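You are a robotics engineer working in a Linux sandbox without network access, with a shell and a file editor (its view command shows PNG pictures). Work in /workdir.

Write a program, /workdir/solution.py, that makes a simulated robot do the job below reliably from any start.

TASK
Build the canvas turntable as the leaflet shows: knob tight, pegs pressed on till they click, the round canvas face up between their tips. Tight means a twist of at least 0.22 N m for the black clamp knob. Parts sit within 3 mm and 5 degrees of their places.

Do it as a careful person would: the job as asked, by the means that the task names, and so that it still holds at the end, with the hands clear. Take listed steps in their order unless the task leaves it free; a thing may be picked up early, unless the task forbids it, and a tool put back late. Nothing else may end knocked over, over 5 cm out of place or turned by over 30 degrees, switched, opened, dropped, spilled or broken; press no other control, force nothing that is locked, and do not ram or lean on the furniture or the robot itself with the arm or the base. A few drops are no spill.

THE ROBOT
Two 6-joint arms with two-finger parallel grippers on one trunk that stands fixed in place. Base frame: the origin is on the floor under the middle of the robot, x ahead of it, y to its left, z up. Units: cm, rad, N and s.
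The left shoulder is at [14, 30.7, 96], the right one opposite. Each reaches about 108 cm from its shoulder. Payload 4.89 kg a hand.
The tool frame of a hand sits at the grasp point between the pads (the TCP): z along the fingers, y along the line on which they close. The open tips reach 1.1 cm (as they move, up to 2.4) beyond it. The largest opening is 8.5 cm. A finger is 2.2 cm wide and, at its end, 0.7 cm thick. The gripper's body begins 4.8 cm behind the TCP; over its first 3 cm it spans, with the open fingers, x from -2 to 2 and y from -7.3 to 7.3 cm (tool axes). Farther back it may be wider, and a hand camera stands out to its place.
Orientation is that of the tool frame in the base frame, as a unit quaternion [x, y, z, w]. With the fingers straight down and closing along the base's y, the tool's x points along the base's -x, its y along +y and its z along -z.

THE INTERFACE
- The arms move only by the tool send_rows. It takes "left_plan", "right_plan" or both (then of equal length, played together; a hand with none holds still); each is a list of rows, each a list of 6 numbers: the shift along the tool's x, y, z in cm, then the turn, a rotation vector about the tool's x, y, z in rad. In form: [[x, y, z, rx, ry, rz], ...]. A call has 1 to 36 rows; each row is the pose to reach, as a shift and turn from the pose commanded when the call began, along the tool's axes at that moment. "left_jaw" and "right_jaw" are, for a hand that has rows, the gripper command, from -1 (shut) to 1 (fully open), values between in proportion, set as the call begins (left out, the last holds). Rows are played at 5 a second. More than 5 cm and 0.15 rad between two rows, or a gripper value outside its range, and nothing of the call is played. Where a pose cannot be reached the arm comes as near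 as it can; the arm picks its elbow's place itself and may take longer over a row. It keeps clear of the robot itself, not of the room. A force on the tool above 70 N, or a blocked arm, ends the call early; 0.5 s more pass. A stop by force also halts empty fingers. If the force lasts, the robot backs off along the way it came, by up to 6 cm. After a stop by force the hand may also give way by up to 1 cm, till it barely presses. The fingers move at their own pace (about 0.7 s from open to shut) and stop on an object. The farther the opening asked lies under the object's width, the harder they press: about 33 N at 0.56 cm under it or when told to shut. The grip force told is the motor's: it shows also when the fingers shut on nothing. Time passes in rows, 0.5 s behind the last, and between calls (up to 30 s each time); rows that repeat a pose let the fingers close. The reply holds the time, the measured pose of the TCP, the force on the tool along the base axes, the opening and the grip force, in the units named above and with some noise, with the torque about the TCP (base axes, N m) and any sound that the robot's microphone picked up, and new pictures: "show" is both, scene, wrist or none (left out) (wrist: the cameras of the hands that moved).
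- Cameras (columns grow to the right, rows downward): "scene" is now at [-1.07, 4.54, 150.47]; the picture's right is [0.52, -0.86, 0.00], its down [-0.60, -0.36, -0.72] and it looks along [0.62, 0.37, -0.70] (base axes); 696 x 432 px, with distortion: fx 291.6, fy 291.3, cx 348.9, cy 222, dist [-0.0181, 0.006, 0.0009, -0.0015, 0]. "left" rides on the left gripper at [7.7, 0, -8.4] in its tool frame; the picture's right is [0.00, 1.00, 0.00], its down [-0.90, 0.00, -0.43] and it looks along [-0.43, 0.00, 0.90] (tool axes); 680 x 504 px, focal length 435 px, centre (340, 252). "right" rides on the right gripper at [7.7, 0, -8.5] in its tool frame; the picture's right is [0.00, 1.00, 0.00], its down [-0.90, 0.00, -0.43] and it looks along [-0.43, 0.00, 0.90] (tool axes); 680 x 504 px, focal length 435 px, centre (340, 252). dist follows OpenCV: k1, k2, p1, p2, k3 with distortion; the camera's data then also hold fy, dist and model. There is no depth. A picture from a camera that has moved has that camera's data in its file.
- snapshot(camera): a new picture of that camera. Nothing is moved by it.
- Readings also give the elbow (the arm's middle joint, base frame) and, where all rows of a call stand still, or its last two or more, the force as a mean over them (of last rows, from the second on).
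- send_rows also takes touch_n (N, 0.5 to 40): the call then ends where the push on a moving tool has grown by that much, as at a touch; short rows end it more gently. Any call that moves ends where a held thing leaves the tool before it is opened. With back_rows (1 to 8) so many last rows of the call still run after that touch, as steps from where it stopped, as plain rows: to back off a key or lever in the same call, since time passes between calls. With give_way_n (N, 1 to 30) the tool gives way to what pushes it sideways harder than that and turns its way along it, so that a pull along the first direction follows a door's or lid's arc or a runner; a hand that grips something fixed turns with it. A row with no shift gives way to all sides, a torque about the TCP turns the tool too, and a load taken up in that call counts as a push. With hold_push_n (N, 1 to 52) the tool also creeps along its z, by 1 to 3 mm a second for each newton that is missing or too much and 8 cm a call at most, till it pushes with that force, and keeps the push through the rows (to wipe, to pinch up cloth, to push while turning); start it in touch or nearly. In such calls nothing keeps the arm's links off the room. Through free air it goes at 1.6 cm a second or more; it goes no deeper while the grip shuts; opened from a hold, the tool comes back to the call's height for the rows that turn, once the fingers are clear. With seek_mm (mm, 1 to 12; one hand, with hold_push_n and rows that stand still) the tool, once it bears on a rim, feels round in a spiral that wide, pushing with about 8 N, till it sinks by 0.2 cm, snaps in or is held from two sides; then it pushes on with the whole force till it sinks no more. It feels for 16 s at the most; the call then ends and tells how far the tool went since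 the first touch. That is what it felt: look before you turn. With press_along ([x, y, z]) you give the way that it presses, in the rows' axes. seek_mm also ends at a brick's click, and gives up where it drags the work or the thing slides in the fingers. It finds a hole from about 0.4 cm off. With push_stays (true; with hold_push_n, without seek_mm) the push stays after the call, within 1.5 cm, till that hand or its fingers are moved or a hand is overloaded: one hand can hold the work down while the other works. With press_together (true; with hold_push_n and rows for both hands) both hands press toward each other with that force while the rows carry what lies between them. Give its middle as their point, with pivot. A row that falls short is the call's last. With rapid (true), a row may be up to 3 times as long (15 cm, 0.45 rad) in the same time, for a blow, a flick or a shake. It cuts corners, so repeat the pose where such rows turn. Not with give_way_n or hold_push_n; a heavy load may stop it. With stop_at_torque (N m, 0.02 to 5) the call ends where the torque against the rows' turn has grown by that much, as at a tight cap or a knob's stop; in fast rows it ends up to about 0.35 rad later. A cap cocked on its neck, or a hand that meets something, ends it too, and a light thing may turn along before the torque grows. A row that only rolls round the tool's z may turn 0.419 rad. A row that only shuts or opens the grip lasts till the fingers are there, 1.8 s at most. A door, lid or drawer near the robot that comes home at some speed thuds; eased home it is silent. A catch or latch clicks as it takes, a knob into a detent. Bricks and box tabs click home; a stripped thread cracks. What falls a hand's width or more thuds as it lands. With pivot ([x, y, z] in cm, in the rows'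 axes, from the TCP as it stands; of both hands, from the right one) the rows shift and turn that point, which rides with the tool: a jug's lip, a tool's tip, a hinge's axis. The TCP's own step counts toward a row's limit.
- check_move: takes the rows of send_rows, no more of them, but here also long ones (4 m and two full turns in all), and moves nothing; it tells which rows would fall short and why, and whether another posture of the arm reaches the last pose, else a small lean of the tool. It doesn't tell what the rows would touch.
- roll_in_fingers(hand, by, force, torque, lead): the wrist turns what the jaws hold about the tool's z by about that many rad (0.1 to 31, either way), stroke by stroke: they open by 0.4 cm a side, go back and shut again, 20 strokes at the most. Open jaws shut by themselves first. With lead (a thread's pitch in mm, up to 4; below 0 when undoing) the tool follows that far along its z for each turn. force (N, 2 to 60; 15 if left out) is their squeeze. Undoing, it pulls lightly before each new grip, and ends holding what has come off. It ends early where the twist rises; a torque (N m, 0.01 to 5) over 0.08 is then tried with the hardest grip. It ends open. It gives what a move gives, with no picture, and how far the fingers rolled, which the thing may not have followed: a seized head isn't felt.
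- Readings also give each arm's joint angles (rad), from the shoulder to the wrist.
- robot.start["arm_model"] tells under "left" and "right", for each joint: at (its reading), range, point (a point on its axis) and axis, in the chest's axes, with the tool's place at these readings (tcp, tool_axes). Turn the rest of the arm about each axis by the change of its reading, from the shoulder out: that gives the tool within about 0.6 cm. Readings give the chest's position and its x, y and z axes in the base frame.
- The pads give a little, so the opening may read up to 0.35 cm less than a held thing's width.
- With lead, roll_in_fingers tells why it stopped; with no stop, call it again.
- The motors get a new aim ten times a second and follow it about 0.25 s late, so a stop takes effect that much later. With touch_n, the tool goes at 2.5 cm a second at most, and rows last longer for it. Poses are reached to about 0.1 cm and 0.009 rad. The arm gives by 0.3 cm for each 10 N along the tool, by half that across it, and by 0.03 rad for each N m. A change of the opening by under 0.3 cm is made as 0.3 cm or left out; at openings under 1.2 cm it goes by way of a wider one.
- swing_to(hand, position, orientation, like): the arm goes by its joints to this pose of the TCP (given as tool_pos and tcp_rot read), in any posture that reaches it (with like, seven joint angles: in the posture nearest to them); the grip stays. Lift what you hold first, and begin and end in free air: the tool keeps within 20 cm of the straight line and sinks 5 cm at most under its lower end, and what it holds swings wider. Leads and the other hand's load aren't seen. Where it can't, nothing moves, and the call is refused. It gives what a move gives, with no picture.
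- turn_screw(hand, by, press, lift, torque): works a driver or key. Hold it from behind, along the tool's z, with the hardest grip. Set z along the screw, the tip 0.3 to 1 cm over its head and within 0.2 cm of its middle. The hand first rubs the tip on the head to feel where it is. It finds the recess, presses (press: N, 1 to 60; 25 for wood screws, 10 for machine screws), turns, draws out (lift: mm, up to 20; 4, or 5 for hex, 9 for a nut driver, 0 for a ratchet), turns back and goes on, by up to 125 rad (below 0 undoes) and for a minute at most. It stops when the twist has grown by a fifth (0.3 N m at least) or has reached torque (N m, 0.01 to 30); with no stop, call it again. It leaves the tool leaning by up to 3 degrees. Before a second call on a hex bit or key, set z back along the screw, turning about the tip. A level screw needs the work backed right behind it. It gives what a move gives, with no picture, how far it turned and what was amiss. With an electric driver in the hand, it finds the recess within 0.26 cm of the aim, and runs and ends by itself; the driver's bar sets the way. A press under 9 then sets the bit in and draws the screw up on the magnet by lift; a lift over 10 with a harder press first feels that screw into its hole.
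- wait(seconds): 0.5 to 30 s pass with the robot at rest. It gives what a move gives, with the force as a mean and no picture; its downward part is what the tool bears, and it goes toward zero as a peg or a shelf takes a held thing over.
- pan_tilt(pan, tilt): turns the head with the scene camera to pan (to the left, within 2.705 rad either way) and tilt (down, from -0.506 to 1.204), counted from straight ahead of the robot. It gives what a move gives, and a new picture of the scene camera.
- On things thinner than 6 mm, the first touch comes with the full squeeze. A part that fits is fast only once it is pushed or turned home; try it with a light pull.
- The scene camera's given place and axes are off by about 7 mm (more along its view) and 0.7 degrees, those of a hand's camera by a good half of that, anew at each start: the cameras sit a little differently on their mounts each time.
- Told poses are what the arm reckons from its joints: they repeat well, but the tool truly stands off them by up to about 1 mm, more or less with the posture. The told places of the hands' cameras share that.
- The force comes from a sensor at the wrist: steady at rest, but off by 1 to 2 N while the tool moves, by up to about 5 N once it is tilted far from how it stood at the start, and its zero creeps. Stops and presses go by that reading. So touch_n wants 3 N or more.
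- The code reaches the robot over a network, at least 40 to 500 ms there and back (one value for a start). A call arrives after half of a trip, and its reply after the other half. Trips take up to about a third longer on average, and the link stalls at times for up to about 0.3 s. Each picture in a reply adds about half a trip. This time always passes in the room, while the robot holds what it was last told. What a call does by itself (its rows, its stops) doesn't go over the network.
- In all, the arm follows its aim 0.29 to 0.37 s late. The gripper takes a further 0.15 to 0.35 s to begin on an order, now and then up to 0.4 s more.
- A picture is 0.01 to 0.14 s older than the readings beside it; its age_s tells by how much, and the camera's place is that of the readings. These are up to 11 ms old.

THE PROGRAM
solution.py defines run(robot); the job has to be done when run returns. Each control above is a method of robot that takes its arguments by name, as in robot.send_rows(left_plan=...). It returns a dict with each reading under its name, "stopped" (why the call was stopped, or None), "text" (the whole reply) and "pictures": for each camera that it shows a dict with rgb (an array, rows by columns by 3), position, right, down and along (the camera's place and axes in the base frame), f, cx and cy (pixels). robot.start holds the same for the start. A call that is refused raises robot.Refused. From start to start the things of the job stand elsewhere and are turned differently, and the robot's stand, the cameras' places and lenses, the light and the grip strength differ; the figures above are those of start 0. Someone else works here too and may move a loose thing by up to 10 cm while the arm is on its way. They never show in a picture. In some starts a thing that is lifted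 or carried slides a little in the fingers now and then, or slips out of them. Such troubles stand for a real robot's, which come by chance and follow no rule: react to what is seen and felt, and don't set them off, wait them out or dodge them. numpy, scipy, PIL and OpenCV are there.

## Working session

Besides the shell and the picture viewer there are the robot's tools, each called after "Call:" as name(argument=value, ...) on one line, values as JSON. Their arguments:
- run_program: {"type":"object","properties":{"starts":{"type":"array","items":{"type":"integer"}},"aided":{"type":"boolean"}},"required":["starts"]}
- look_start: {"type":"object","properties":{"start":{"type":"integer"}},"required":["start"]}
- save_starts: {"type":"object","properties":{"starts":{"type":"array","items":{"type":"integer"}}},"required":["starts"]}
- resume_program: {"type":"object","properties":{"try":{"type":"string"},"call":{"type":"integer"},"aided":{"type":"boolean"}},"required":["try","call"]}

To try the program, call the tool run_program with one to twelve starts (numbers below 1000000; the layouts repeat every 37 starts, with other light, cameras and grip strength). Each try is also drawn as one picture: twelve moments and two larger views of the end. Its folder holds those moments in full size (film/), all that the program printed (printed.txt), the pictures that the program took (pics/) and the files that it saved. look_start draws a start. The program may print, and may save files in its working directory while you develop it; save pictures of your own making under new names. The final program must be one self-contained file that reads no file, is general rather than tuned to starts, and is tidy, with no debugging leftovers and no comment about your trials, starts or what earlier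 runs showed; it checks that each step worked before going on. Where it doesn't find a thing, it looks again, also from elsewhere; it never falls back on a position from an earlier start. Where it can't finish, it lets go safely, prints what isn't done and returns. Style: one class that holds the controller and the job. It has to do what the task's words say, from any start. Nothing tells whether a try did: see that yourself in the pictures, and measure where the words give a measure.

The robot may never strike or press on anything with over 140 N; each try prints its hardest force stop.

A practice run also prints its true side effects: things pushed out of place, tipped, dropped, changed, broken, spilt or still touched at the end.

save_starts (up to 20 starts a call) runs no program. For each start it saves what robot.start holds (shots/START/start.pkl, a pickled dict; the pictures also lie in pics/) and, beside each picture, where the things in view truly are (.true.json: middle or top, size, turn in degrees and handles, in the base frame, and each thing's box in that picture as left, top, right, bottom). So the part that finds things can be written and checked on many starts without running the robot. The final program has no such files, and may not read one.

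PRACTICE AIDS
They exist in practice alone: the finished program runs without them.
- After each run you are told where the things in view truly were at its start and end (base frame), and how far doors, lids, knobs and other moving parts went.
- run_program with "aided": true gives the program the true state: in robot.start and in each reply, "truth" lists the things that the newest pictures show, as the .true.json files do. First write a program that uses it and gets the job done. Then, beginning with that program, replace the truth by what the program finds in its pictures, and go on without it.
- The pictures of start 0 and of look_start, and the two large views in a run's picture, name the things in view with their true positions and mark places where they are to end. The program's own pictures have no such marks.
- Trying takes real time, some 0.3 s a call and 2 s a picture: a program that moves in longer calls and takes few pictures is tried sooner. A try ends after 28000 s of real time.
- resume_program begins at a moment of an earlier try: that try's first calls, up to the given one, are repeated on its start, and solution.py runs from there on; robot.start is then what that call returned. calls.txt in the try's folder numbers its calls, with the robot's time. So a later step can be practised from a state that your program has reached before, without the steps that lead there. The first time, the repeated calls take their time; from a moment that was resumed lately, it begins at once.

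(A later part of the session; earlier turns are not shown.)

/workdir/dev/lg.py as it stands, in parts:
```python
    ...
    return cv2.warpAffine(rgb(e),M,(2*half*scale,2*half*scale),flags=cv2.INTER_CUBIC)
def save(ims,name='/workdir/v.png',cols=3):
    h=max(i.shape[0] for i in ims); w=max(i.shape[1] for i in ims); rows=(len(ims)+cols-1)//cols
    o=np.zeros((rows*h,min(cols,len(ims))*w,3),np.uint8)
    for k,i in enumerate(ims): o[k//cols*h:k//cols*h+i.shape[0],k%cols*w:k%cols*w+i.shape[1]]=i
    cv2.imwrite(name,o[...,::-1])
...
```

Call:
run_program(starts=[154,155,156,157,158,159,160,161,162,163,164,165], aided=false)

```text
start 154: the program ran to its end; ended at 749 s after 356 calls; force stops 0; side effects: none; picture: runs/042_start154/film.png
truly, at the start (base frame, cm): turntable foot middle [61.7, 54.9, 77.2], turned -71.0 degrees; bronze thrust washer middle [41.5, 81.5, 75.9], turned -45.0 degrees; ball bearing middle [71.6, 32.4, 75.4], turned -41.0 degrees; aluminium platter middle [50.9, 73.5, 78.7], turned -25.0 degrees; purple turntable arm middle [31.1, 70.1, 76.6], turned 45.0 degrees; purple turntable arm middle [34.9, 66.2, 76.6], turned -135.0 degrees; purple turntable arm middle [38.7, 62.4, 76.6], turned -135.0 degrees; purple turntable arm middle [42.5, 58.6, 76.6], turned 45.0 degrees; yellow clamp ring middle [77.5, 27.2, 75.5], turned -41.0 degrees; round blank canvas middle [87.0, 36.2, 79.7], turned -41.0 degrees; black clamp knob middle [84.0, 21.5, 75.8], turned -41.0 degrees; orange canvas peg middle [67.4, 26.1, 77.2], turned -41.0 degrees; orange canvas peg middle [71.4, 22.6, 77.2], turned -41.0 degrees; orange canvas peg middle [75.5, 19.0, 77.2], turned -41.0 degrees; orange canvas peg middle [79.5, 15.5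, 77.2], turned -41.0 degrees; arm board middle [42.8, 70.3, 75.4], turned -45.0 degrees
truly, at the end (base frame, cm): turntable foot middle [61.7, 54.9, 77.2], turned -71.0 degrees; aluminium platter middle [61.7, 54.9, 81.4], turned -33.0 degrees; purple turntable arm middle [66.5, 51.8, 82.1], turned -33.0 degrees; purple turntable arm middle [57.0, 58.0, 82.1], turned 147.0 degrees; purple turntable arm middle [58.7, 50.1, 82.1], turned -120.0 degrees; round blank canvas middle [61.7, 54.8, 86.6], turned -60.0 degrees; orange canvas peg middle [66.1, 61.9, 84.4], turned -20.0 degrees; orange canvas peg middle [54.8, 59.4, 84.4], turned -76.0 degrees; orange canvas peg middle [57.4, 47.9, 84.4], turned 24.0 degrees; orange canvas peg middle [68.6, 50.4, 84.4], turned -64.0 degrees; turntable leaflet middle [86.7, 73.1, 87.3], turned -44.0 degrees; arm board middle [42.8, 70.3, 75.4], turned -45.0 degrees; canvas board middle [82.0, 30.6, 76.4], turned -41.0 degrees
truly, parts that move: berry bottle lid turns from 0 (shut) to 150 (open) degrees: 0 at the start, 0 to 0 on the way, 0 at the end
The washer slipped from the fingers.
The turntable is built.

start 155: the program ran to its end; ended at 694 s after 330 calls; force stops 0; side effects: none; picture: runs/042_start155/film.png
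truly, at the start (base frame, cm): turntable foot middle [64.4, 55.0, 77.2], turned -53.0 degrees; ball bearing middle [72.0, 33.2, 75.4], turned -43.0 degrees; aluminium platter middle [52.2, 74.2, 78.7], turned -20.0 degrees; purple turntable arm middle [32.7, 69.1, 76.6], turned 50.0 degrees; purple turntable arm middle [36.8, 65.6, 76.6], turned -130.0 degrees; purple turntable arm middle [40.9, 62.1, 76.6], turned -130.0 degrees; purple turntable arm middle [45.0, 58.6, 76.6], turned 50.0 degrees; yellow clamp ring middle [77.7, 27.9, 75.5], turned -43.0 degrees; round blank canvas middle [87.4, 36.6, 79.7], turned -43.0 degrees; black clamp knob middle [84.1, 22.0, 75.8], turned -43.0 degrees; orange canvas peg middle [67.6, 27.1, 77.2], turned -43.0 degrees; orange canvas peg middle [71.5, 23.4, 77.2], turned -43.0 degrees; orange canvas peg middle [75.5, 19.7, 77.2], turned -43.0 degrees; orange canvas peg middle [79.5, 16.1, 77.2], turned -43.0 degrees; arm board middle [44.3, 70.3, 75.4], turned -40.0 degrees
truly, at the end (base frame, cm): turntable foot middle [64.4, 55.0, 77.2], turned -53.0 degrees; aluminium platter middle [64.4, 55.0, 81.4], turned -32.0 degrees; purple turntable arm middle [59.6, 58.1, 82.1], turned 148.0 degrees; purple turntable arm middle [61.4, 50.2, 82.1], turned -120.0 degrees; round blank canvas middle [64.4, 55.0, 86.6], turned -60.0 degrees; orange canvas peg middle [68.8, 62.0, 84.4], turned 16.0 degrees; orange canvas peg middle [57.4, 59.4, 84.4], turned -71.0 degrees; orange canvas peg middle [60.1, 48.0, 84.4], turned 21.0 degrees; orange canvas peg middle [71.3, 50.6, 84.4], turned -66.0 degrees; turntable leaflet middle [82.8, 75.9, 87.3], turned -49.0 degrees; arm board middle [44.4, 70.3, 75.4], turned -40.0 degrees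; canvas board middle [82.4, 31.1, 76.4], turned -43.0 degrees
truly, parts that move: teal bottle lid turns from 0 (shut) to 150 (open) degrees: 0 at the start, 0 to 0 on the way, 0 at the end
The turntable is built.

start 156: the program ran to its end; ended at 644 s after 329 calls; force stops 0; side effects: none; picture: runs/042_start156/film.png
truly, at the start (base frame, cm): turntable foot middle [66.2, 49.7, 77.2], turned -24.0 degrees; bronze thrust washer middle [42.4, 81.6, 75.9], turned -46.0 degrees; ball bearing middle [72.6, 33.3, 75.4], turned -46.0 degrees; aluminium platter middle [51.8, 73.6, 78.7], turned -26.0 degrees; purple turntable arm middle [31.9, 70.3, 76.6], turned 44.0 degrees; purple turntable arm middle [35.7, 66.4, 76.6], turned -136.0 degrees; purple turntable arm middle [39.4, 62.6, 76.6], turned -136.0 degrees; purple turntable arm middle [43.2, 58.7, 76.6], turned 44.0 degrees; yellow clamp ring middle [78.0, 27.8, 75.5], turned -46.0 degrees; round blank canvas middle [88.2, 36.0, 79.7], turned -46.0 degrees; black clamp knob middle [84.1, 21.5, 75.8], turned -46.0 degrees; orange canvas peg middle [67.8, 27.5, 77.2], turned -46.0 degrees; orange canvas peg middle [71.6, 23.6, 77.2], turned -46.0 degrees; orange canvas peg middle [75.4, 19.7, 77.2], turned -46.0 degrees; orange canvas peg middle [79.2, 15.9, 77.2], turned -46.0 degrees; arm board middle [43.6, 70.4, 75.4], turned -46.0 degrees
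truly, at the end (base frame, cm): turntable foot middle [66.2, 49.7, 77.2], turned -24.0 degrees; aluminium platter middle [66.2, 49.7, 81.4], turned -37.0 degrees; purple turntable arm middle [61.7, 53.2, 82.1], turned 143.0 degrees; purple turntable arm middle [62.8, 45.2, 82.1], turned -125.0 degrees; round blank canvas middle [66.3, 49.7, 86.6], turned -64.0 degrees; orange canvas peg middle [71.2, 56.3, 84.4], turned 9.0 degrees; orange canvas peg middle [59.6, 54.7, 84.4], turned -79.0 degrees; orange canvas peg middle [61.4, 43.1, 84.4], turned 13.0 degrees; orange canvas peg middle [72.8, 44.7, 84.4], turned -73.0 degrees; turntable leaflet middle [82.6, 77.7, 87.3], turned -32.0 degrees; canvas board middle [82.8, 30.7, 76.4], turned -46.0 degrees
truly, parts that move: teal bottle lid turns from 0 (shut) to 150 (open) degrees: 0 at the start, 0 to 0 on the way, 0 at the end
The turntable is built.

start 157: the program ran to its end; ended at 675 s after 331 calls; force stops 0; side effects: none; picture: runs/042_start157/film.png
truly, at the start (base frame, cm): turntable foot middle [59.9, 52.0, 77.2], turned -27.0 degrees; bronze thrust washer middle [41.5, 81.5, 75.9], turned -45.0 degrees; ball bearing middle [72.1, 33.3, 75.4], turned -46.0 degrees; aluminium platter middle [50.9, 73.5, 78.7], turned -25.0 degrees; purple turntable arm middle [31.0, 70.1, 76.6], turned 45.0 degrees; purple turntable arm middle [34.9, 66.3, 76.6], turned -135.0 degrees; purple turntable arm middle [38.7, 62.4, 76.6], turned -135.0 degrees; purple turntable arm middle [42.5, 58.6, 76.6], turned 45.0 degrees; yellow clamp ring middle [77.5, 27.7, 75.5], turned -46.0 degrees; round blank canvas middle [87.7, 35.8, 79.7], turned -46.0 degrees; black clamp knob middle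 [83.5, 21.4, 75.8], turned -46.0 degrees; orange canvas peg middle [67.3, 27.5, 77.2], turned -46.0 degrees; orange canvas peg middle [71.0, 23.6, 77.2], turned -46.0 degrees; orange canvas peg middle [74.7, 19.7, 77.2], turned -46.0 degrees; orange canvas peg middle [78.5, 15.8, 77.2], turned -46.0 degrees; arm board middle [42.8, 70.4, 75.4], turned -45.0 degrees
truly, at the end (base frame, cm): turntable foot middle [59.9, 52.0, 77.2], turned -27.0 degrees; aluminium platter middle [59.9, 52.0, 81.4], turned -30.0 degrees; purple turntable arm middle [54.9, 54.8, 82.1], turned 151.0 degrees; purple turntable arm middle [57.1, 47.1, 82.1], turned -118.0 degrees; round blank canvas middle [59.9, 52.0, 86.6], turned -56.0 degrees; orange canvas peg middle [64.0, 59.1, 84.4], turned 16.0 degrees; orange canvas peg middle [52.7, 56.1, 84.4], turned -72.0 degrees; orange canvas peg middle [55.9, 44.8, 84.4], turned 20.0 degrees; orange canvas peg middle [67.0, 47.9, 84.4], turned -66.0 degrees; turntable leaflet middle [92.1, 67.3, 87.3], turned -34.0 degrees; arm board middle [42.8, 70.4, 75.4], turned -45.0 degrees; canvas board middle [82.3, 30.6, 76.4], turned -46.0 degrees
truly, parts that move: violet bottle lid turns from 0 (shut) to 150 (open) degrees: 0 at the start, 0 to 0 on the way, 0 at the end; teal bottle lid turns from 0 (shut) to 150 (open) degrees: 0 at the start, 0 to 0 on the way, 0 at the end
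The turntable is built.

start 158: the program ran to its end; ended at 707 s after 327 calls; force stops 0; side effects: none; picture: runs/042_start158/film.png
truly, at the start (base frame, cm): turntable foot middle [66.3, 48.2, 77.2], turned -68.0 degrees; bronze thrust washer middle [41.5, 81.5, 75.9], turned -45.0 degrees; ball bearing middle [71.4, 32.0, 75.4], turned -43.0 degrees; aluminium platter middle [50.9, 73.5, 78.7], turned -25.0 degrees; purple turntable arm middle [31.1, 70.1, 76.6], turned 45.0 degrees; purple turntable arm middle [34.9, 66.2, 76.6], turned -135.0 degrees; purple turntable arm middle [38.7, 62.4, 76.6], turned -135.0 degrees; purple turntable arm middle [42.5, 58.6, 76.6], turned 45.0 degrees; yellow clamp ring middle [77.1, 26.6, 75.5], turned -43.0 degrees; round blank canvas middle [86.9, 35.3, 79.7], turned -43.0 degrees; black clamp knob middle [83.4, 20.7, 75.8], turned -43.0 degrees; orange canvas peg middle [66.9, 25.9, 77.2], turned -43.0 degrees; orange canvas peg middle [70.9, 22.2, 77.2], turned -43.0 degrees; orange canvas peg middle [74.8, 18.5, 77.2], turned -43.0 degrees; orange canvas peg middle [78.7, 14.8, 77.2], turned -43.0 degrees; arm board middle [42.8, 70.3, 75.4], turned -45.0 degrees
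truly, at the end (base frame, cm): turntable foot middle [66.3, 48.2, 77.2], turned -68.0 degrees; aluminium platter middle [66.3, 48.2, 81.4], turned -37.0 degrees; purple turntable arm middle [61.7, 51.5, 82.1], turned 144.0 degrees; purple turntable arm middle [62.9, 43.6, 82.1], turned -124.0 degrees; round blank canvas middle [66.2, 48.1, 86.6], turned -63.0 degrees; orange canvas peg middle [71.2, 54.7, 84.4], turned 13.0 degrees; orange canvas peg middle [59.6, 53.1, 84.4], turned -75.0 degrees; orange canvas peg middle [61.4, 41.5, 84.4], turned 18.0 degrees; orange canvas peg middle [72.9, 43.3, 84.4], turned -70.0 degrees; turntable leaflet middle [90.7, 66.0, 87.3], turned -46.0 degrees; canvas board middle [81.7, 29.8, 76.4], turned -43.0 degrees
truly, parts that move: berry bottle lid turns from 0 (shut) to 150 (open) degrees: 0 at the start, 0 to 0 on the way, 0 at the end
The turntable is built.

start 159: the program ran to its end; ended at 777 s after 327 calls; force stops 0; side effects: none; picture: runs/042_start159/film.png
truly, at the start (base frame, cm): turntable foot middle [59.8, 47.3, 77.2], turned -40.0 degrees; bronze thrust washer middle [42.7, 80.6, 75.9], turned -41.0 degrees; ball bearing middle [73.3, 33.6, 75.4], turned -50.0 degrees; aluminium platter middle [52.6, 73.2, 78.7], turned -21.0 degrees; purple turntable arm middle [33.0, 68.5, 76.6], turned 49.0 degrees; purple turntable arm middle [37.0, 65.0, 76.6], turned -131.0 degrees; purple turntable arm middle [41.0, 61.4, 76.6], turned -131.0 degrees; purple turntable arm middle [45.1, 57.8, 76.6], turned 49.0 degrees; yellow clamp ring middle [78.3, 27.7, 75.5], turned -50.0 degrees; round blank canvas middle [89.0, 35.2, 79.7], turned -50.0 degrees; black clamp knob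 middle [84.0, 21.1, 75.8], turned -50.0 degrees; orange canvas peg middle [68.2, 28.1, 77.2], turned -50.0 degrees; orange canvas peg middle [71.7, 24.0, 77.2], turned -50.0 degrees; orange canvas peg middle [75.2, 19.9, 77.2], turned -50.0 degrees; orange canvas peg middle [78.7, 15.7, 77.2], turned -50.0 degrees; arm board middle [44.7, 69.6, 75.4], turned -41.0 degrees
truly, at the end (base frame, cm): turntable foot middle [59.8, 47.3, 77.2], turned -40.0 degrees; aluminium platter middle [59.8, 47.3, 81.4], turned -33.0 degrees; purple turntable arm middle [55.0, 50.4, 82.1], turned 148.0 degrees; purple turntable arm middle [56.8, 42.5, 82.1], turned -120.0 degrees; round blank canvas middle [59.9, 47.3, 86.6], turned -59.0 degrees; orange canvas peg middle [64.3, 54.3, 84.4], turned 23.0 degrees; orange canvas peg middle [52.9, 51.8, 84.4], turned -78.0 degrees; orange canvas peg middle [55.5, 40.3, 84.4], turned 14.0 degrees; orange canvas peg middle [66.8, 42.9, 84.4], turned -74.0 degrees; turntable leaflet middle [86.6, 70.3, 87.3], turned -44.0 degrees; canvas board middle [83.3, 30.4, 76.4], turned -50.0 degrees; arm board middle [44.7, 69.6, 75.4], turned -41.0 degrees
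truly, parts that move: berry bottle lid turns from 0 (shut) to 150 (open) degrees: 0 at the start, 0 to 0 on the way, 0 at the end; violet bottle lid turns from 0 (shut) to 150 (open) degrees: 0 at the start, 0 to 0 on the way, 0 at the end
The turntable is built.

start 160: the program ran to its end; ended at 808 s after 359 calls; force stops 0; side effects: none; picture: runs/042_start160/film.png
truly, at the start (base frame, cm): turntable foot middle [66.6, 47.8, 77.2], turned -56.0 degrees; bronze thrust washer middle [43.6, 80.6, 75.9], turned -45.0 degrees; ball bearing middle [71.0, 31.2, 75.4], turned -43.0 degrees; aluminium platter middle [53.0, 72.6, 78.7], turned -25.0 degrees; purple turntable arm middle [33.1, 69.2, 76.6], turned 45.0 degrees; purple turntable arm middle [36.9, 65.3, 76.6], turned -135.0 degrees; purple turntable arm middle [40.7, 61.5, 76.6], turned -135.0 degrees; purple turntable arm middle [44.5, 57.7, 76.6], turned 45.0 degrees; yellow clamp ring middle [76.6, 25.9, 75.5], turned -43.0 degrees; round blank canvas middle [86.4, 34.5, 79.7], turned -43.0 degrees; black clamp knob middle [83.0, 19.9, 75.8], turned -43.0 degrees; orange canvas peg middle [66.5, 25.1, 77.2], turned -43.0 degrees; orange canvas peg middle [70.4, 21.4, 77.2], turned -43.0 degrees; orange canvas peg middle [74.3, 17.7, 77.2], turned -43.0 degrees; orange canvas peg middle [78.3, 14.0, 77.2], turned -43.0 degrees; arm board middle [44.8, 69.4, 75.4], turned -45.0 degrees
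truly, at the end (base frame, cm): turntable foot middle [66.5, 47.8, 77.2], turned -56.0 degrees; aluminium platter middle [66.5, 47.8, 81.4], turned -37.0 degrees; purple turntable arm middle [62.0, 51.2, 82.1], turned 143.0 degrees; purple turntable arm middle [63.2, 43.3, 82.1], turned -124.0 degrees; round blank canvas middle [66.6, 47.7, 86.6], turned -64.0 degrees; orange canvas peg middle [71.5, 54.4, 84.4], turned 13.0 degrees; orange canvas peg middle [59.9, 52.8, 84.4], turned -74.0 degrees; orange canvas peg middle [61.7, 41.1, 84.4], turned 13.0 degrees; orange canvas peg middle [73.2, 42.9, 84.4], turned -112.0 degrees; turntable leaflet middle [91.8, 65.6, 87.3], turned -48.0 degrees; canvas board middle [81.3, 29.0, 76.4], turned -43.0 degrees
truly, parts that move: gold bottle lid turns from 0 (shut) to 150 (open) degrees: 0 at the start, 0 to 0 on the way, 0 at the end; berry bottle lid turns from 0 (shut) to 150 (open) degrees: 0 at the start, 0 to 0 on the way, 0 at the end
The bearing slipped from the fingers.
The platter slipped from the fingers.
The peg slipped from the fingers.
The turntable is built.

start 161: the program ran to its end; ended at 764 s after 363 calls; force stops 0; side effects: none; picture: runs/042_start161/film.png
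truly, at the start (base frame, cm): turntable foot middle [68.0, 53.7, 77.2], turned -52.0 degrees; bronze thrust washer middle [41.5, 81.5, 75.9], turned -45.0 degrees; ball bearing middle [72.1, 33.5, 75.4], turned -46.0 degrees; aluminium platter middle [50.9, 73.5, 78.7], turned -25.0 degrees; purple turntable arm middle [31.1, 70.1, 76.6], turned 45.0 degrees; purple turntable arm middle [34.9, 66.2, 76.6], turned -135.0 degrees; purple turntable arm middle [38.7, 62.4, 76.6], turned -135.0 degrees; purple turntable arm middle [42.5, 58.6, 76.6], turned 45.0 degrees; yellow clamp ring middle [77.5, 27.9, 75.5], turned -46.0 degrees; round blank canvas middle [87.7, 36.0, 79.7], turned -46.0 degrees; black clamp knob middle [83.5, 21.6, 75.8], turned -46.0 degrees; orange canvas peg middle [67.3, 27.7, 77.2], turned -46.0 degrees; orange canvas peg middle [71.0, 23.8, 77.2], turned -46.0 degrees; orange canvas peg middle [74.8, 19.9, 77.2], turned -46.0 degrees; orange canvas peg middle [78.5, 16.0, 77.2], turned -46.0 degrees; arm board middle [42.8, 70.3, 75.4], turned -45.0 degrees
truly, at the end (base frame, cm): turntable foot middle [68.0, 53.7, 77.2], turned -52.0 degrees; aluminium platter middle [68.0, 53.7, 81.4], turned -36.0 degrees; purple turntable arm middle [63.4, 57.0, 82.1], turned 145.0 degrees; purple turntable arm middle [64.8, 49.1, 82.1], turned -123.0 degrees; round blank canvas middle [68.1, 53.6, 86.6], turned -63.0 degrees; orange canvas peg middle [72.9, 60.4, 84.4], turned 9.0 degrees; orange canvas peg middle [61.3, 58.5, 84.4], turned -78.0 degrees; orange canvas peg middle [63.3, 46.9, 84.4], turned 15.0 degrees; orange canvas peg middle [74.7, 48.9, 84.4], turned -79.0 degrees; turntable leaflet middle [84.7, 73.6, 87.3], turned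 -34.0 degrees; canvas board middle [82.3, 30.8, 76.4], turned -46.0 degrees
truly, parts that move: berry bottle lid turns from 0 (shut) to 150 (open) degrees: 0 at the start, 0 to 0 on the way, 0 at the end
The washer slipped from the fingers.
The washer slipped from the fingers.
The turntable is built.

start 162: the program ran to its end; ended at 737 s after 351 calls; force stops 0; side effects: none; picture: runs/042_start162/film.png
truly, at the start (base frame, cm): turntable foot middle [61.7, 45.5, 77.2], turned -40.0 degrees; bronze thrust washer middle [43.5, 80.3, 75.9], turned -47.0 degrees; ball bearing middle [73.5, 34.6, 75.4], turned -49.0 degrees; aluminium platter middle [52.7, 72.1, 78.7], turned -27.0 degrees; purple turntable arm middle [32.7, 69.2, 76.6], turned 43.0 degrees; purple turntable arm middle [36.4, 65.3, 76.6], turned -137.0 degrees; purple turntable arm middle [40.1, 61.3, 76.6], turned -137.0 degrees; purple turntable arm middle [43.8, 57.4, 76.6], turned 43.0 degrees; yellow clamp ring middle [78.6, 28.7, 75.5], turned -49.0 degrees; round blank canvas middle [89.3, 36.2, 79.7], turned -49.0 degrees; black clamp knob middle [84.3, 22.0, 75.8], turned -49.0 degrees; orange canvas peg middle [68.4, 29.0, 77.2], turned -49.0 degrees; orange canvas peg middle [71.9, 24.9, 77.2], turned -49.0 degrees; orange canvas peg middle [75.4, 20.8, 77.2], turned -49.0 degrees; orange canvas peg middle [78.9, 16.7, 77.2], turned -49.0 degrees; arm board middle [44.4, 69.1, 75.4], turned -47.0 degrees
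truly, at the end (base frame, cm): turntable foot middle [61.7, 45.5, 77.2], turned -40.0 degrees; aluminium platter middle [61.7, 45.5, 81.4], turned -37.0 degrees; purple turntable arm middle [57.1, 48.8, 82.1], turned 143.0 degrees; purple turntable arm middle [58.3, 40.9, 82.1], turned -124.0 degrees; round blank canvas middle [61.8, 45.3, 86.6], turned -63.0 degrees; orange canvas peg middle [66.7, 52.1, 84.4], turned 18.0 degrees; orange canvas peg middle [55.1, 50.4, 84.4], turned -83.0 degrees; orange canvas peg middle [56.9, 38.8, 84.4], turned 9.0 degrees; orange canvas peg middle [68.3, 40.5, 84.4], turned -77.0 degrees; canvas board middle [83.6, 31.3, 76.4], turned -49.0 degrees; turntable leaflet middle [89.1, 68.6, 87.3], turned -46.0 degrees
truly, parts that move: berry bottle lid turns from 0 (shut) to 150 (open) degrees: 0 at the start, 0 to 0 on the way, 0 at the end; violet bottle lid turns from 0 (shut) to 150 (open) degrees: 0 at the start, 0 to 0 on the way, 0 at the end
The turntable is built.

start 163: the program ran to its end; ended at 903 s after 360 calls; force stops 0; side effects: none; picture: runs/042_start163/film.png
truly, at the start (base frame, cm): turntable foot middle [59.0, 47.5, 77.2], turned -21.0 degrees; bronze thrust washer middle [42.4, 82.0, 75.9], turned -42.0 degrees; ball bearing middle [72.8, 32.5, 75.4], turned -45.0 degrees; aluminium platter middle [52.1, 74.5, 78.7], turned -22.0 degrees; purple turntable arm middle [32.4, 70.1, 76.6], turned 48.0 degrees; purple turntable arm middle [36.4, 66.5, 76.6], turned -132.0 degrees; purple turntable arm middle [40.4, 62.8, 76.6], turned -132.0 degrees; purple turntable arm middle [44.4, 59.2, 76.6], turned 48.0 degrees; yellow clamp ring middle [78.4, 27.0, 75.5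], turned -45.0 degrees; round blank canvas middle [88.4, 35.3, 79.7], turned -45.0 degrees; black clamp knob middle [84.5, 20.8, 75.8], turned -45.0 degrees; orange canvas peg middle [68.2, 26.6, 77.2], turned -45.0 degrees; orange canvas peg middle [72.0, 22.8, 77.2], turned -45.0 degrees; orange canvas peg middle [75.8, 18.9, 77.2], turned -45.0 degrees; orange canvas peg middle [79.6, 15.1, 77.2], turned -45.0 degrees; arm board middle [44.1, 70.9, 75.4], turned -42.0 degrees
truly, at the end (base frame, cm): turntable foot middle [58.8, 47.4, 77.2], turned -21.0 degrees; aluminium platter middle [58.8, 47.5, 81.4], turned -31.0 degrees; purple turntable arm middle [53.9, 50.4, 82.1], turned 150.0 degrees; purple turntable arm middle [55.9, 42.6, 82.1], turned -119.0 degrees; round blank canvas middle [58.8, 47.4, 86.6], turned -58.0 degrees; orange canvas peg middle [63.1, 54.5, 84.4], turned 13.0 degrees; orange canvas peg middle [51.7, 51.7, 84.4], turned -74.0 degrees; orange canvas peg middle [54.7, 40.3, 84.4], turned 21.0 degrees; orange canvas peg middle [65.8, 43.1, 84.3], turned -67.0 degrees; turntable leaflet middle [82.3, 73.5, 87.3], turned -45.0 degrees; canvas board middle [83.1, 30.0, 76.4], turned -45.0 degrees; arm board middle [44.1, 70.9, 75.4], turned -42.0 degrees
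truly, parts that move: gold bottle lid turns from 0 (shut) to 150 (open) degrees: 0 at the start, 0 to 0 on the way, 0 at the end; berry bottle lid turns from 0 (shut) to 150 (open) degrees: 0 at the start, 0 to 0 on the way, 0 at the end
The bearing slipped from the fingers.
The turntable is built.

start 164: the program ran to its end; ended at 648 s after 321 calls; force stops 0; side effects: none; picture: runs/042_start164/film.png
truly, at the start (base frame, cm): turntable foot middle [64.1, 49.0, 77.2], turned -31.0 degrees; bronze thrust washer middle [39.9, 80.8, 75.9], turned -37.0 degrees; ball bearing middle [72.8, 32.3, 75.4], turned -48.0 degrees; aluminium platter middle [50.4, 74.3, 78.7], turned -17.0 degrees; purple turntable arm middle [31.2, 67.9, 76.6], turned 53.0 degrees; purple turntable arm middle [35.6, 64.7, 76.6], turned -127.0 degrees; purple turntable arm middle [39.9, 61.5, 76.6], turned -127.0 degrees; purple turntable arm middle [44.2, 58.3, 76.6], turned 53.0 degrees; yellow clamp ring middle [78.0, 26.5, 75.5], turned -48.0 degrees; round blank canvas middle [88.4, 34.3, 79.7], turned -48.0 degrees; black clamp knob middle [83.8, 20.0, 75.8], turned -48.0 degrees; orange canvas peg middle [67.8, 26.6, 77.2], turned -48.0 degrees; orange canvas peg middle [71.4, 22.6, 77.2], turned -48.0 degrees; orange canvas peg middle [75.0, 18.6, 77.2], turned -48.0 degrees; orange canvas peg middle [78.6, 14.6, 77.2], turned -48.0 degrees; arm board middle [42.8, 69.9, 75.4], turned -37.0 degrees
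truly, at the end (base frame, cm): turntable foot middle [64.1, 49.0, 77.2], turned -31.0 degrees; aluminium platter middle [64.0, 49.0, 81.4], turned -35.0 degrees; purple turntable arm middle [59.4, 52.3, 82.1], turned 145.0 degrees; purple turntable arm middle [60.8, 44.3, 82.1], turned -123.0 degrees; round blank canvas middle [64.1, 48.9, 86.6], turned -62.0 degrees; orange canvas peg middle [68.8, 55.7, 84.4], turned 10.0 degrees; orange canvas peg middle [57.3, 53.7, 84.4], turned -79.0 degrees; orange canvas peg middle [59.5, 42.2, 84.4], turned 14.0 degrees; orange canvas peg middle [70.8, 44.3, 84.4], turned -73.0 degrees; turntable leaflet middle [88.5, 70.5, 87.3], turned -55.0 degrees; canvas board middle [82.9, 29.3, 76.4], turned -48.0 degrees
truly, parts that move: gold bottle lid turns from 0 (shut) to 150 (open) degrees: 0 at the start, 0 to 0 on the way, 0 at the end; berry bottle lid turns from 0 (shut) to 150 (open) degrees: 0 at the start, 0 to 0 on the way, 0 at the end
The turntable is built.

start 165: the program ran to its end; ended at 660 s after 337 calls; force stops 0; side effects: none; picture: runs/042_start165/film.png
truly, at the start (base frame, cm): turntable foot middle [58.7, 47.3, 77.2], turned -82.0 degrees; bronze thrust washer middle [42.6, 81.5, 75.9], turned -45.0 degrees; ball bearing middle [73.2, 33.0, 75.4], turned -48.0 degrees; aluminium platter middle [52.0, 73.5, 78.7], turned -25.0 degrees; purple turntable arm middle [32.1, 70.1, 76.6], turned 45.0 degrees; purple turntable arm middle [35.9, 66.3, 76.6], turned -135.0 degrees; purple turntable arm middle [39.7, 62.4, 76.6], turned -135.0 degrees; purple turntable arm middle [43.5, 58.6, 76.6], turned 45.0 degrees; yellow clamp ring middle [78.4, 27.2, 75.5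], turned -48.0 degrees; round blank canvas middle [88.8, 35.1, 79.7], turned -48.0 degrees; black clamp knob middle [84.3, 20.8, 75.8], turned -48.0 degrees; orange canvas peg middle [68.2, 27.2, 77.2], turned -48.0 degrees; orange canvas peg middle [71.9, 23.3, 77.2], turned -48.0 degrees; orange canvas peg middle [75.5, 19.3, 77.2], turned -48.0 degrees; orange canvas peg middle [79.1, 15.3, 77.2], turned -48.0 degrees; arm board middle [43.8, 70.4, 75.4], turned -45.0 degrees
truly, at the end (base frame, cm): turntable foot middle [58.7, 47.3, 77.2], turned -82.0 degrees; aluminium platter middle [58.7, 47.3, 81.4], turned -32.0 degrees; purple turntable arm middle [53.9, 50.4, 82.1], turned 148.0 degrees; purple turntable arm middle [55.7, 42.5, 82.1], turned -120.0 degrees; round blank canvas middle [58.7, 47.3, 86.6], turned -56.0 degrees; orange canvas peg middle [63.1, 54.3, 84.4], turned 11.0 degrees; orange canvas peg middle [51.8, 51.7, 84.4], turned -77.0 degrees; orange canvas peg middle [54.5, 40.3, 84.4], turned 18.0 degrees; orange canvas peg middle [65.7, 42.9, 84.4], turned -71.0 degrees; turntable leaflet middle [75.3, 79.4, 87.3], turned -46.0 degrees; canvas board middle [83.3, 30.0, 76.4], turned -48.0 degrees; arm board middle [43.8, 70.4, 75.4], turned -45.0 degrees
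truly, parts that move: violet bottle lid turns from 0 (shut) to 150 (open) degrees: 0 at the start, 0 to 0 on the way, 0 at the end
The platter slipped from the fingers.
The turntable is built.
```

```bash
cd /workdir; cmp solution.py bak/solution42.py && cmp solution.py runs/042_start165/solution.py && echo "final = tested"; grep -c "^class " solution.py; grep -n "^import\|^from\|print(" solution.py; grep -n -i "trial run\|start [0-9]\|earlier run\|debug\|TODO\|open(\|imwrite\|pickle" solution.py; python3 - <<'E'
import ast,re
s=open('/workdir/solution.py').read(); t=ast.parse(s)
names=[n.name for n in ast.walk(t) if isinstance(n,ast.FunctionDef)]+[x.id for n in t.body if isinstance(n,ast.Assign) for y in n.targets for x in ast.walk(y) if isinstance(x,ast.Name)]
print('unused:',[n for n in names if len(re.findall(r'\b'+n+r'\b',s))<2])
import cv2,numpy as np,glob
ims=[]
for k in range(154,166):
    f=sorted(glob.glob(f'/workdir/runs/042_start{k}/pics/*_left.png'))[-1]
    im=cv2.resize(cv2.imread(f),None,fx=0.55,fy=0.55,interpolation=cv2.INTER_AREA); cv2.putText(im,str(k),(5,20),0,0.7,(0,255,0),2); ims.append(im)
cv2.imwrite('/workdir/v.png',np.vstack([np.hstack(ims[i:i+4]) for i in (0,4,8)]))
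E
```

```text
final = tested
1
6:from contextlib import suppress
7:from itertools import product
8:from types import SimpleNamespace
10:import cv2
11:import numpy as np
12:from scipy.ndimage import gaussian_filter1d, maximum_filter
13:from scipy.optimize import least_squares
14:from scipy.spatial.transform import Rotation
1865:            print(mishap)
1903:        print("The turntable is built.")
1905:        print(f"Stopped: {trouble}. Not done: {', '.join(builder.to_do)}.")
unused: ['run', '__init__']
```

View /workdir/v.png

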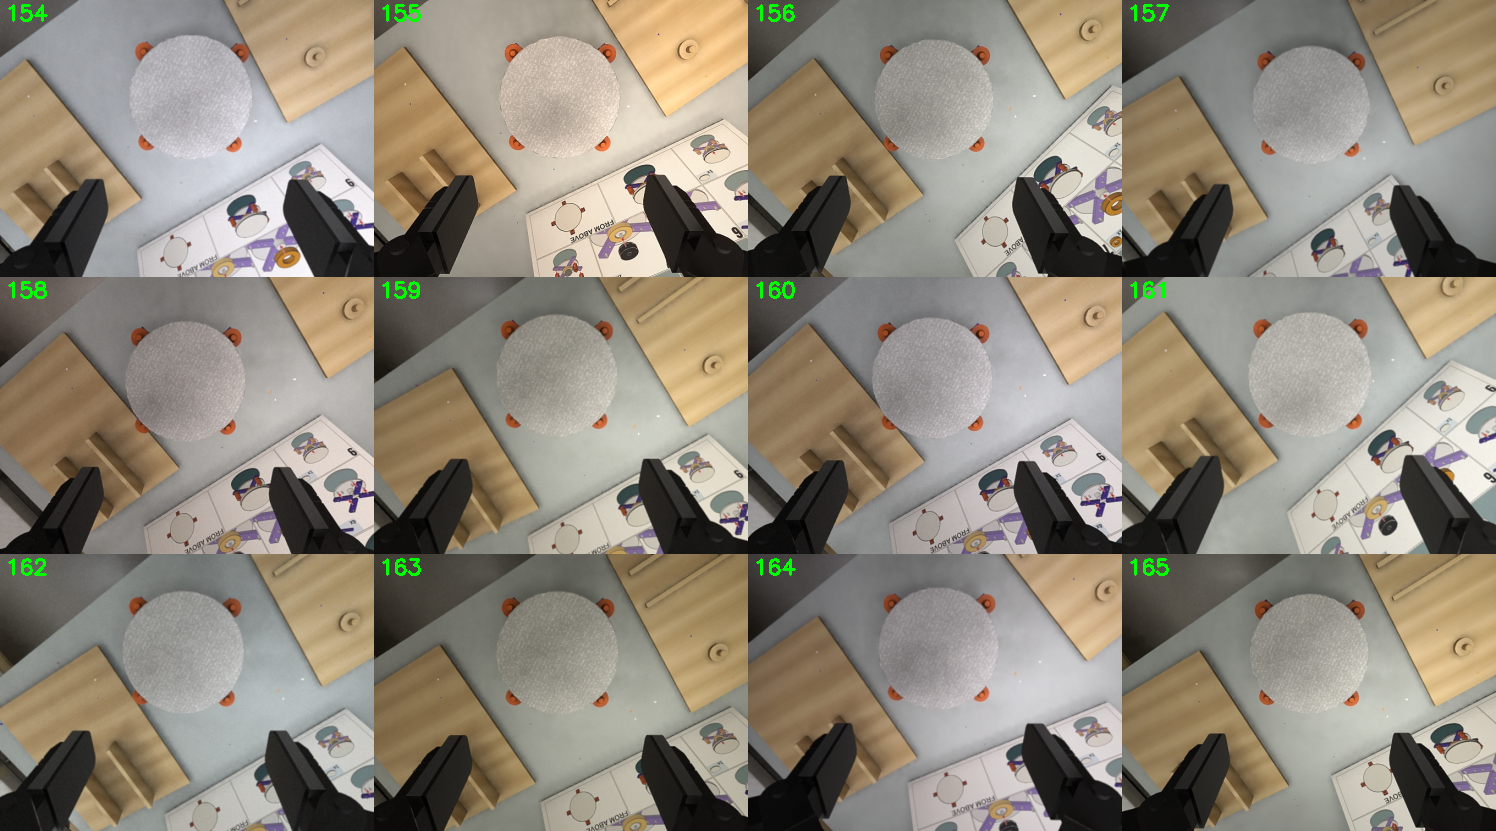

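View /workdir/runs/042_start160/film.png

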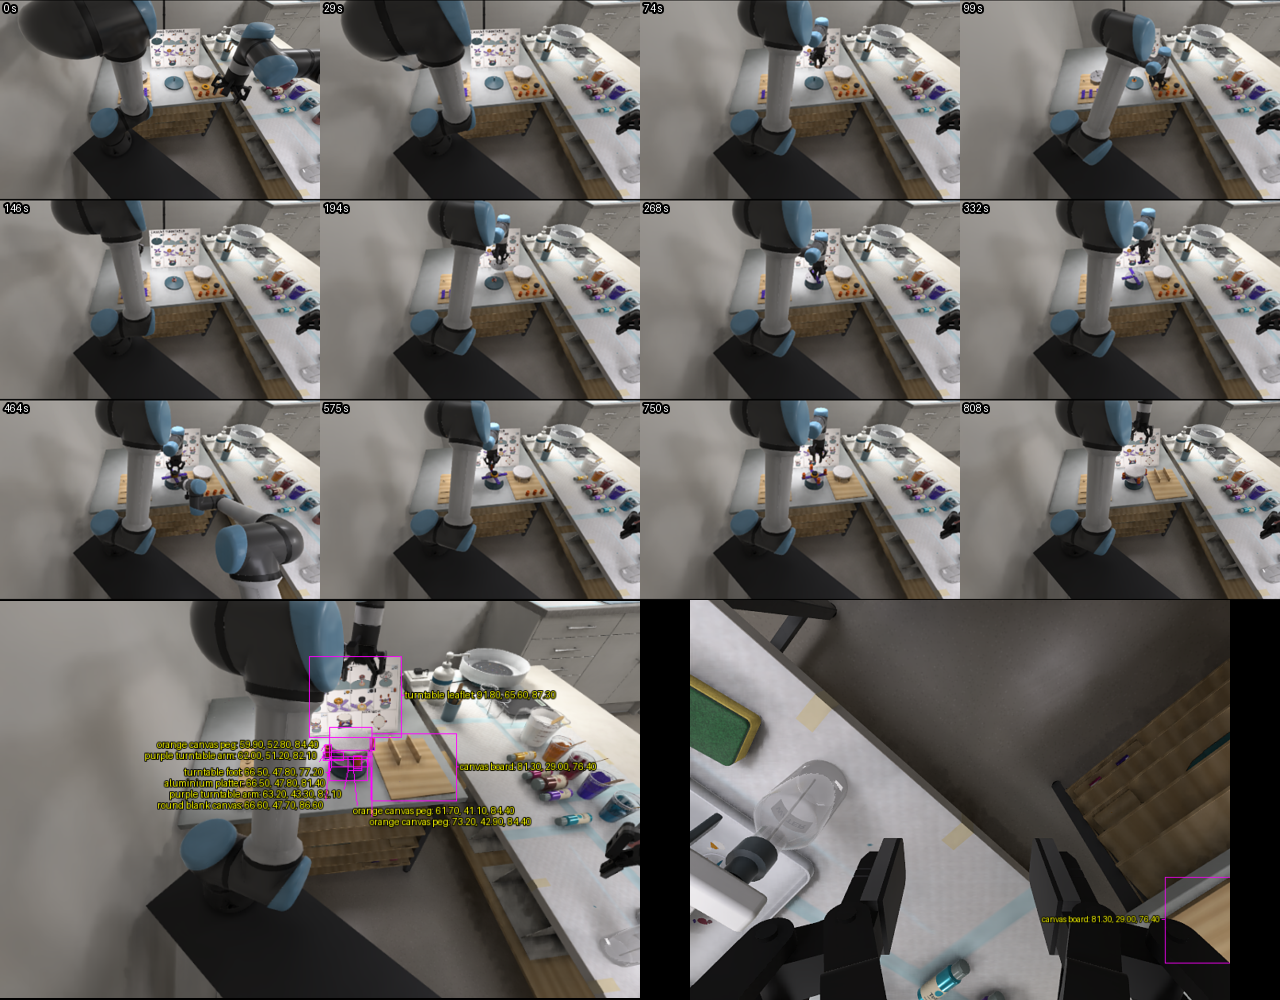

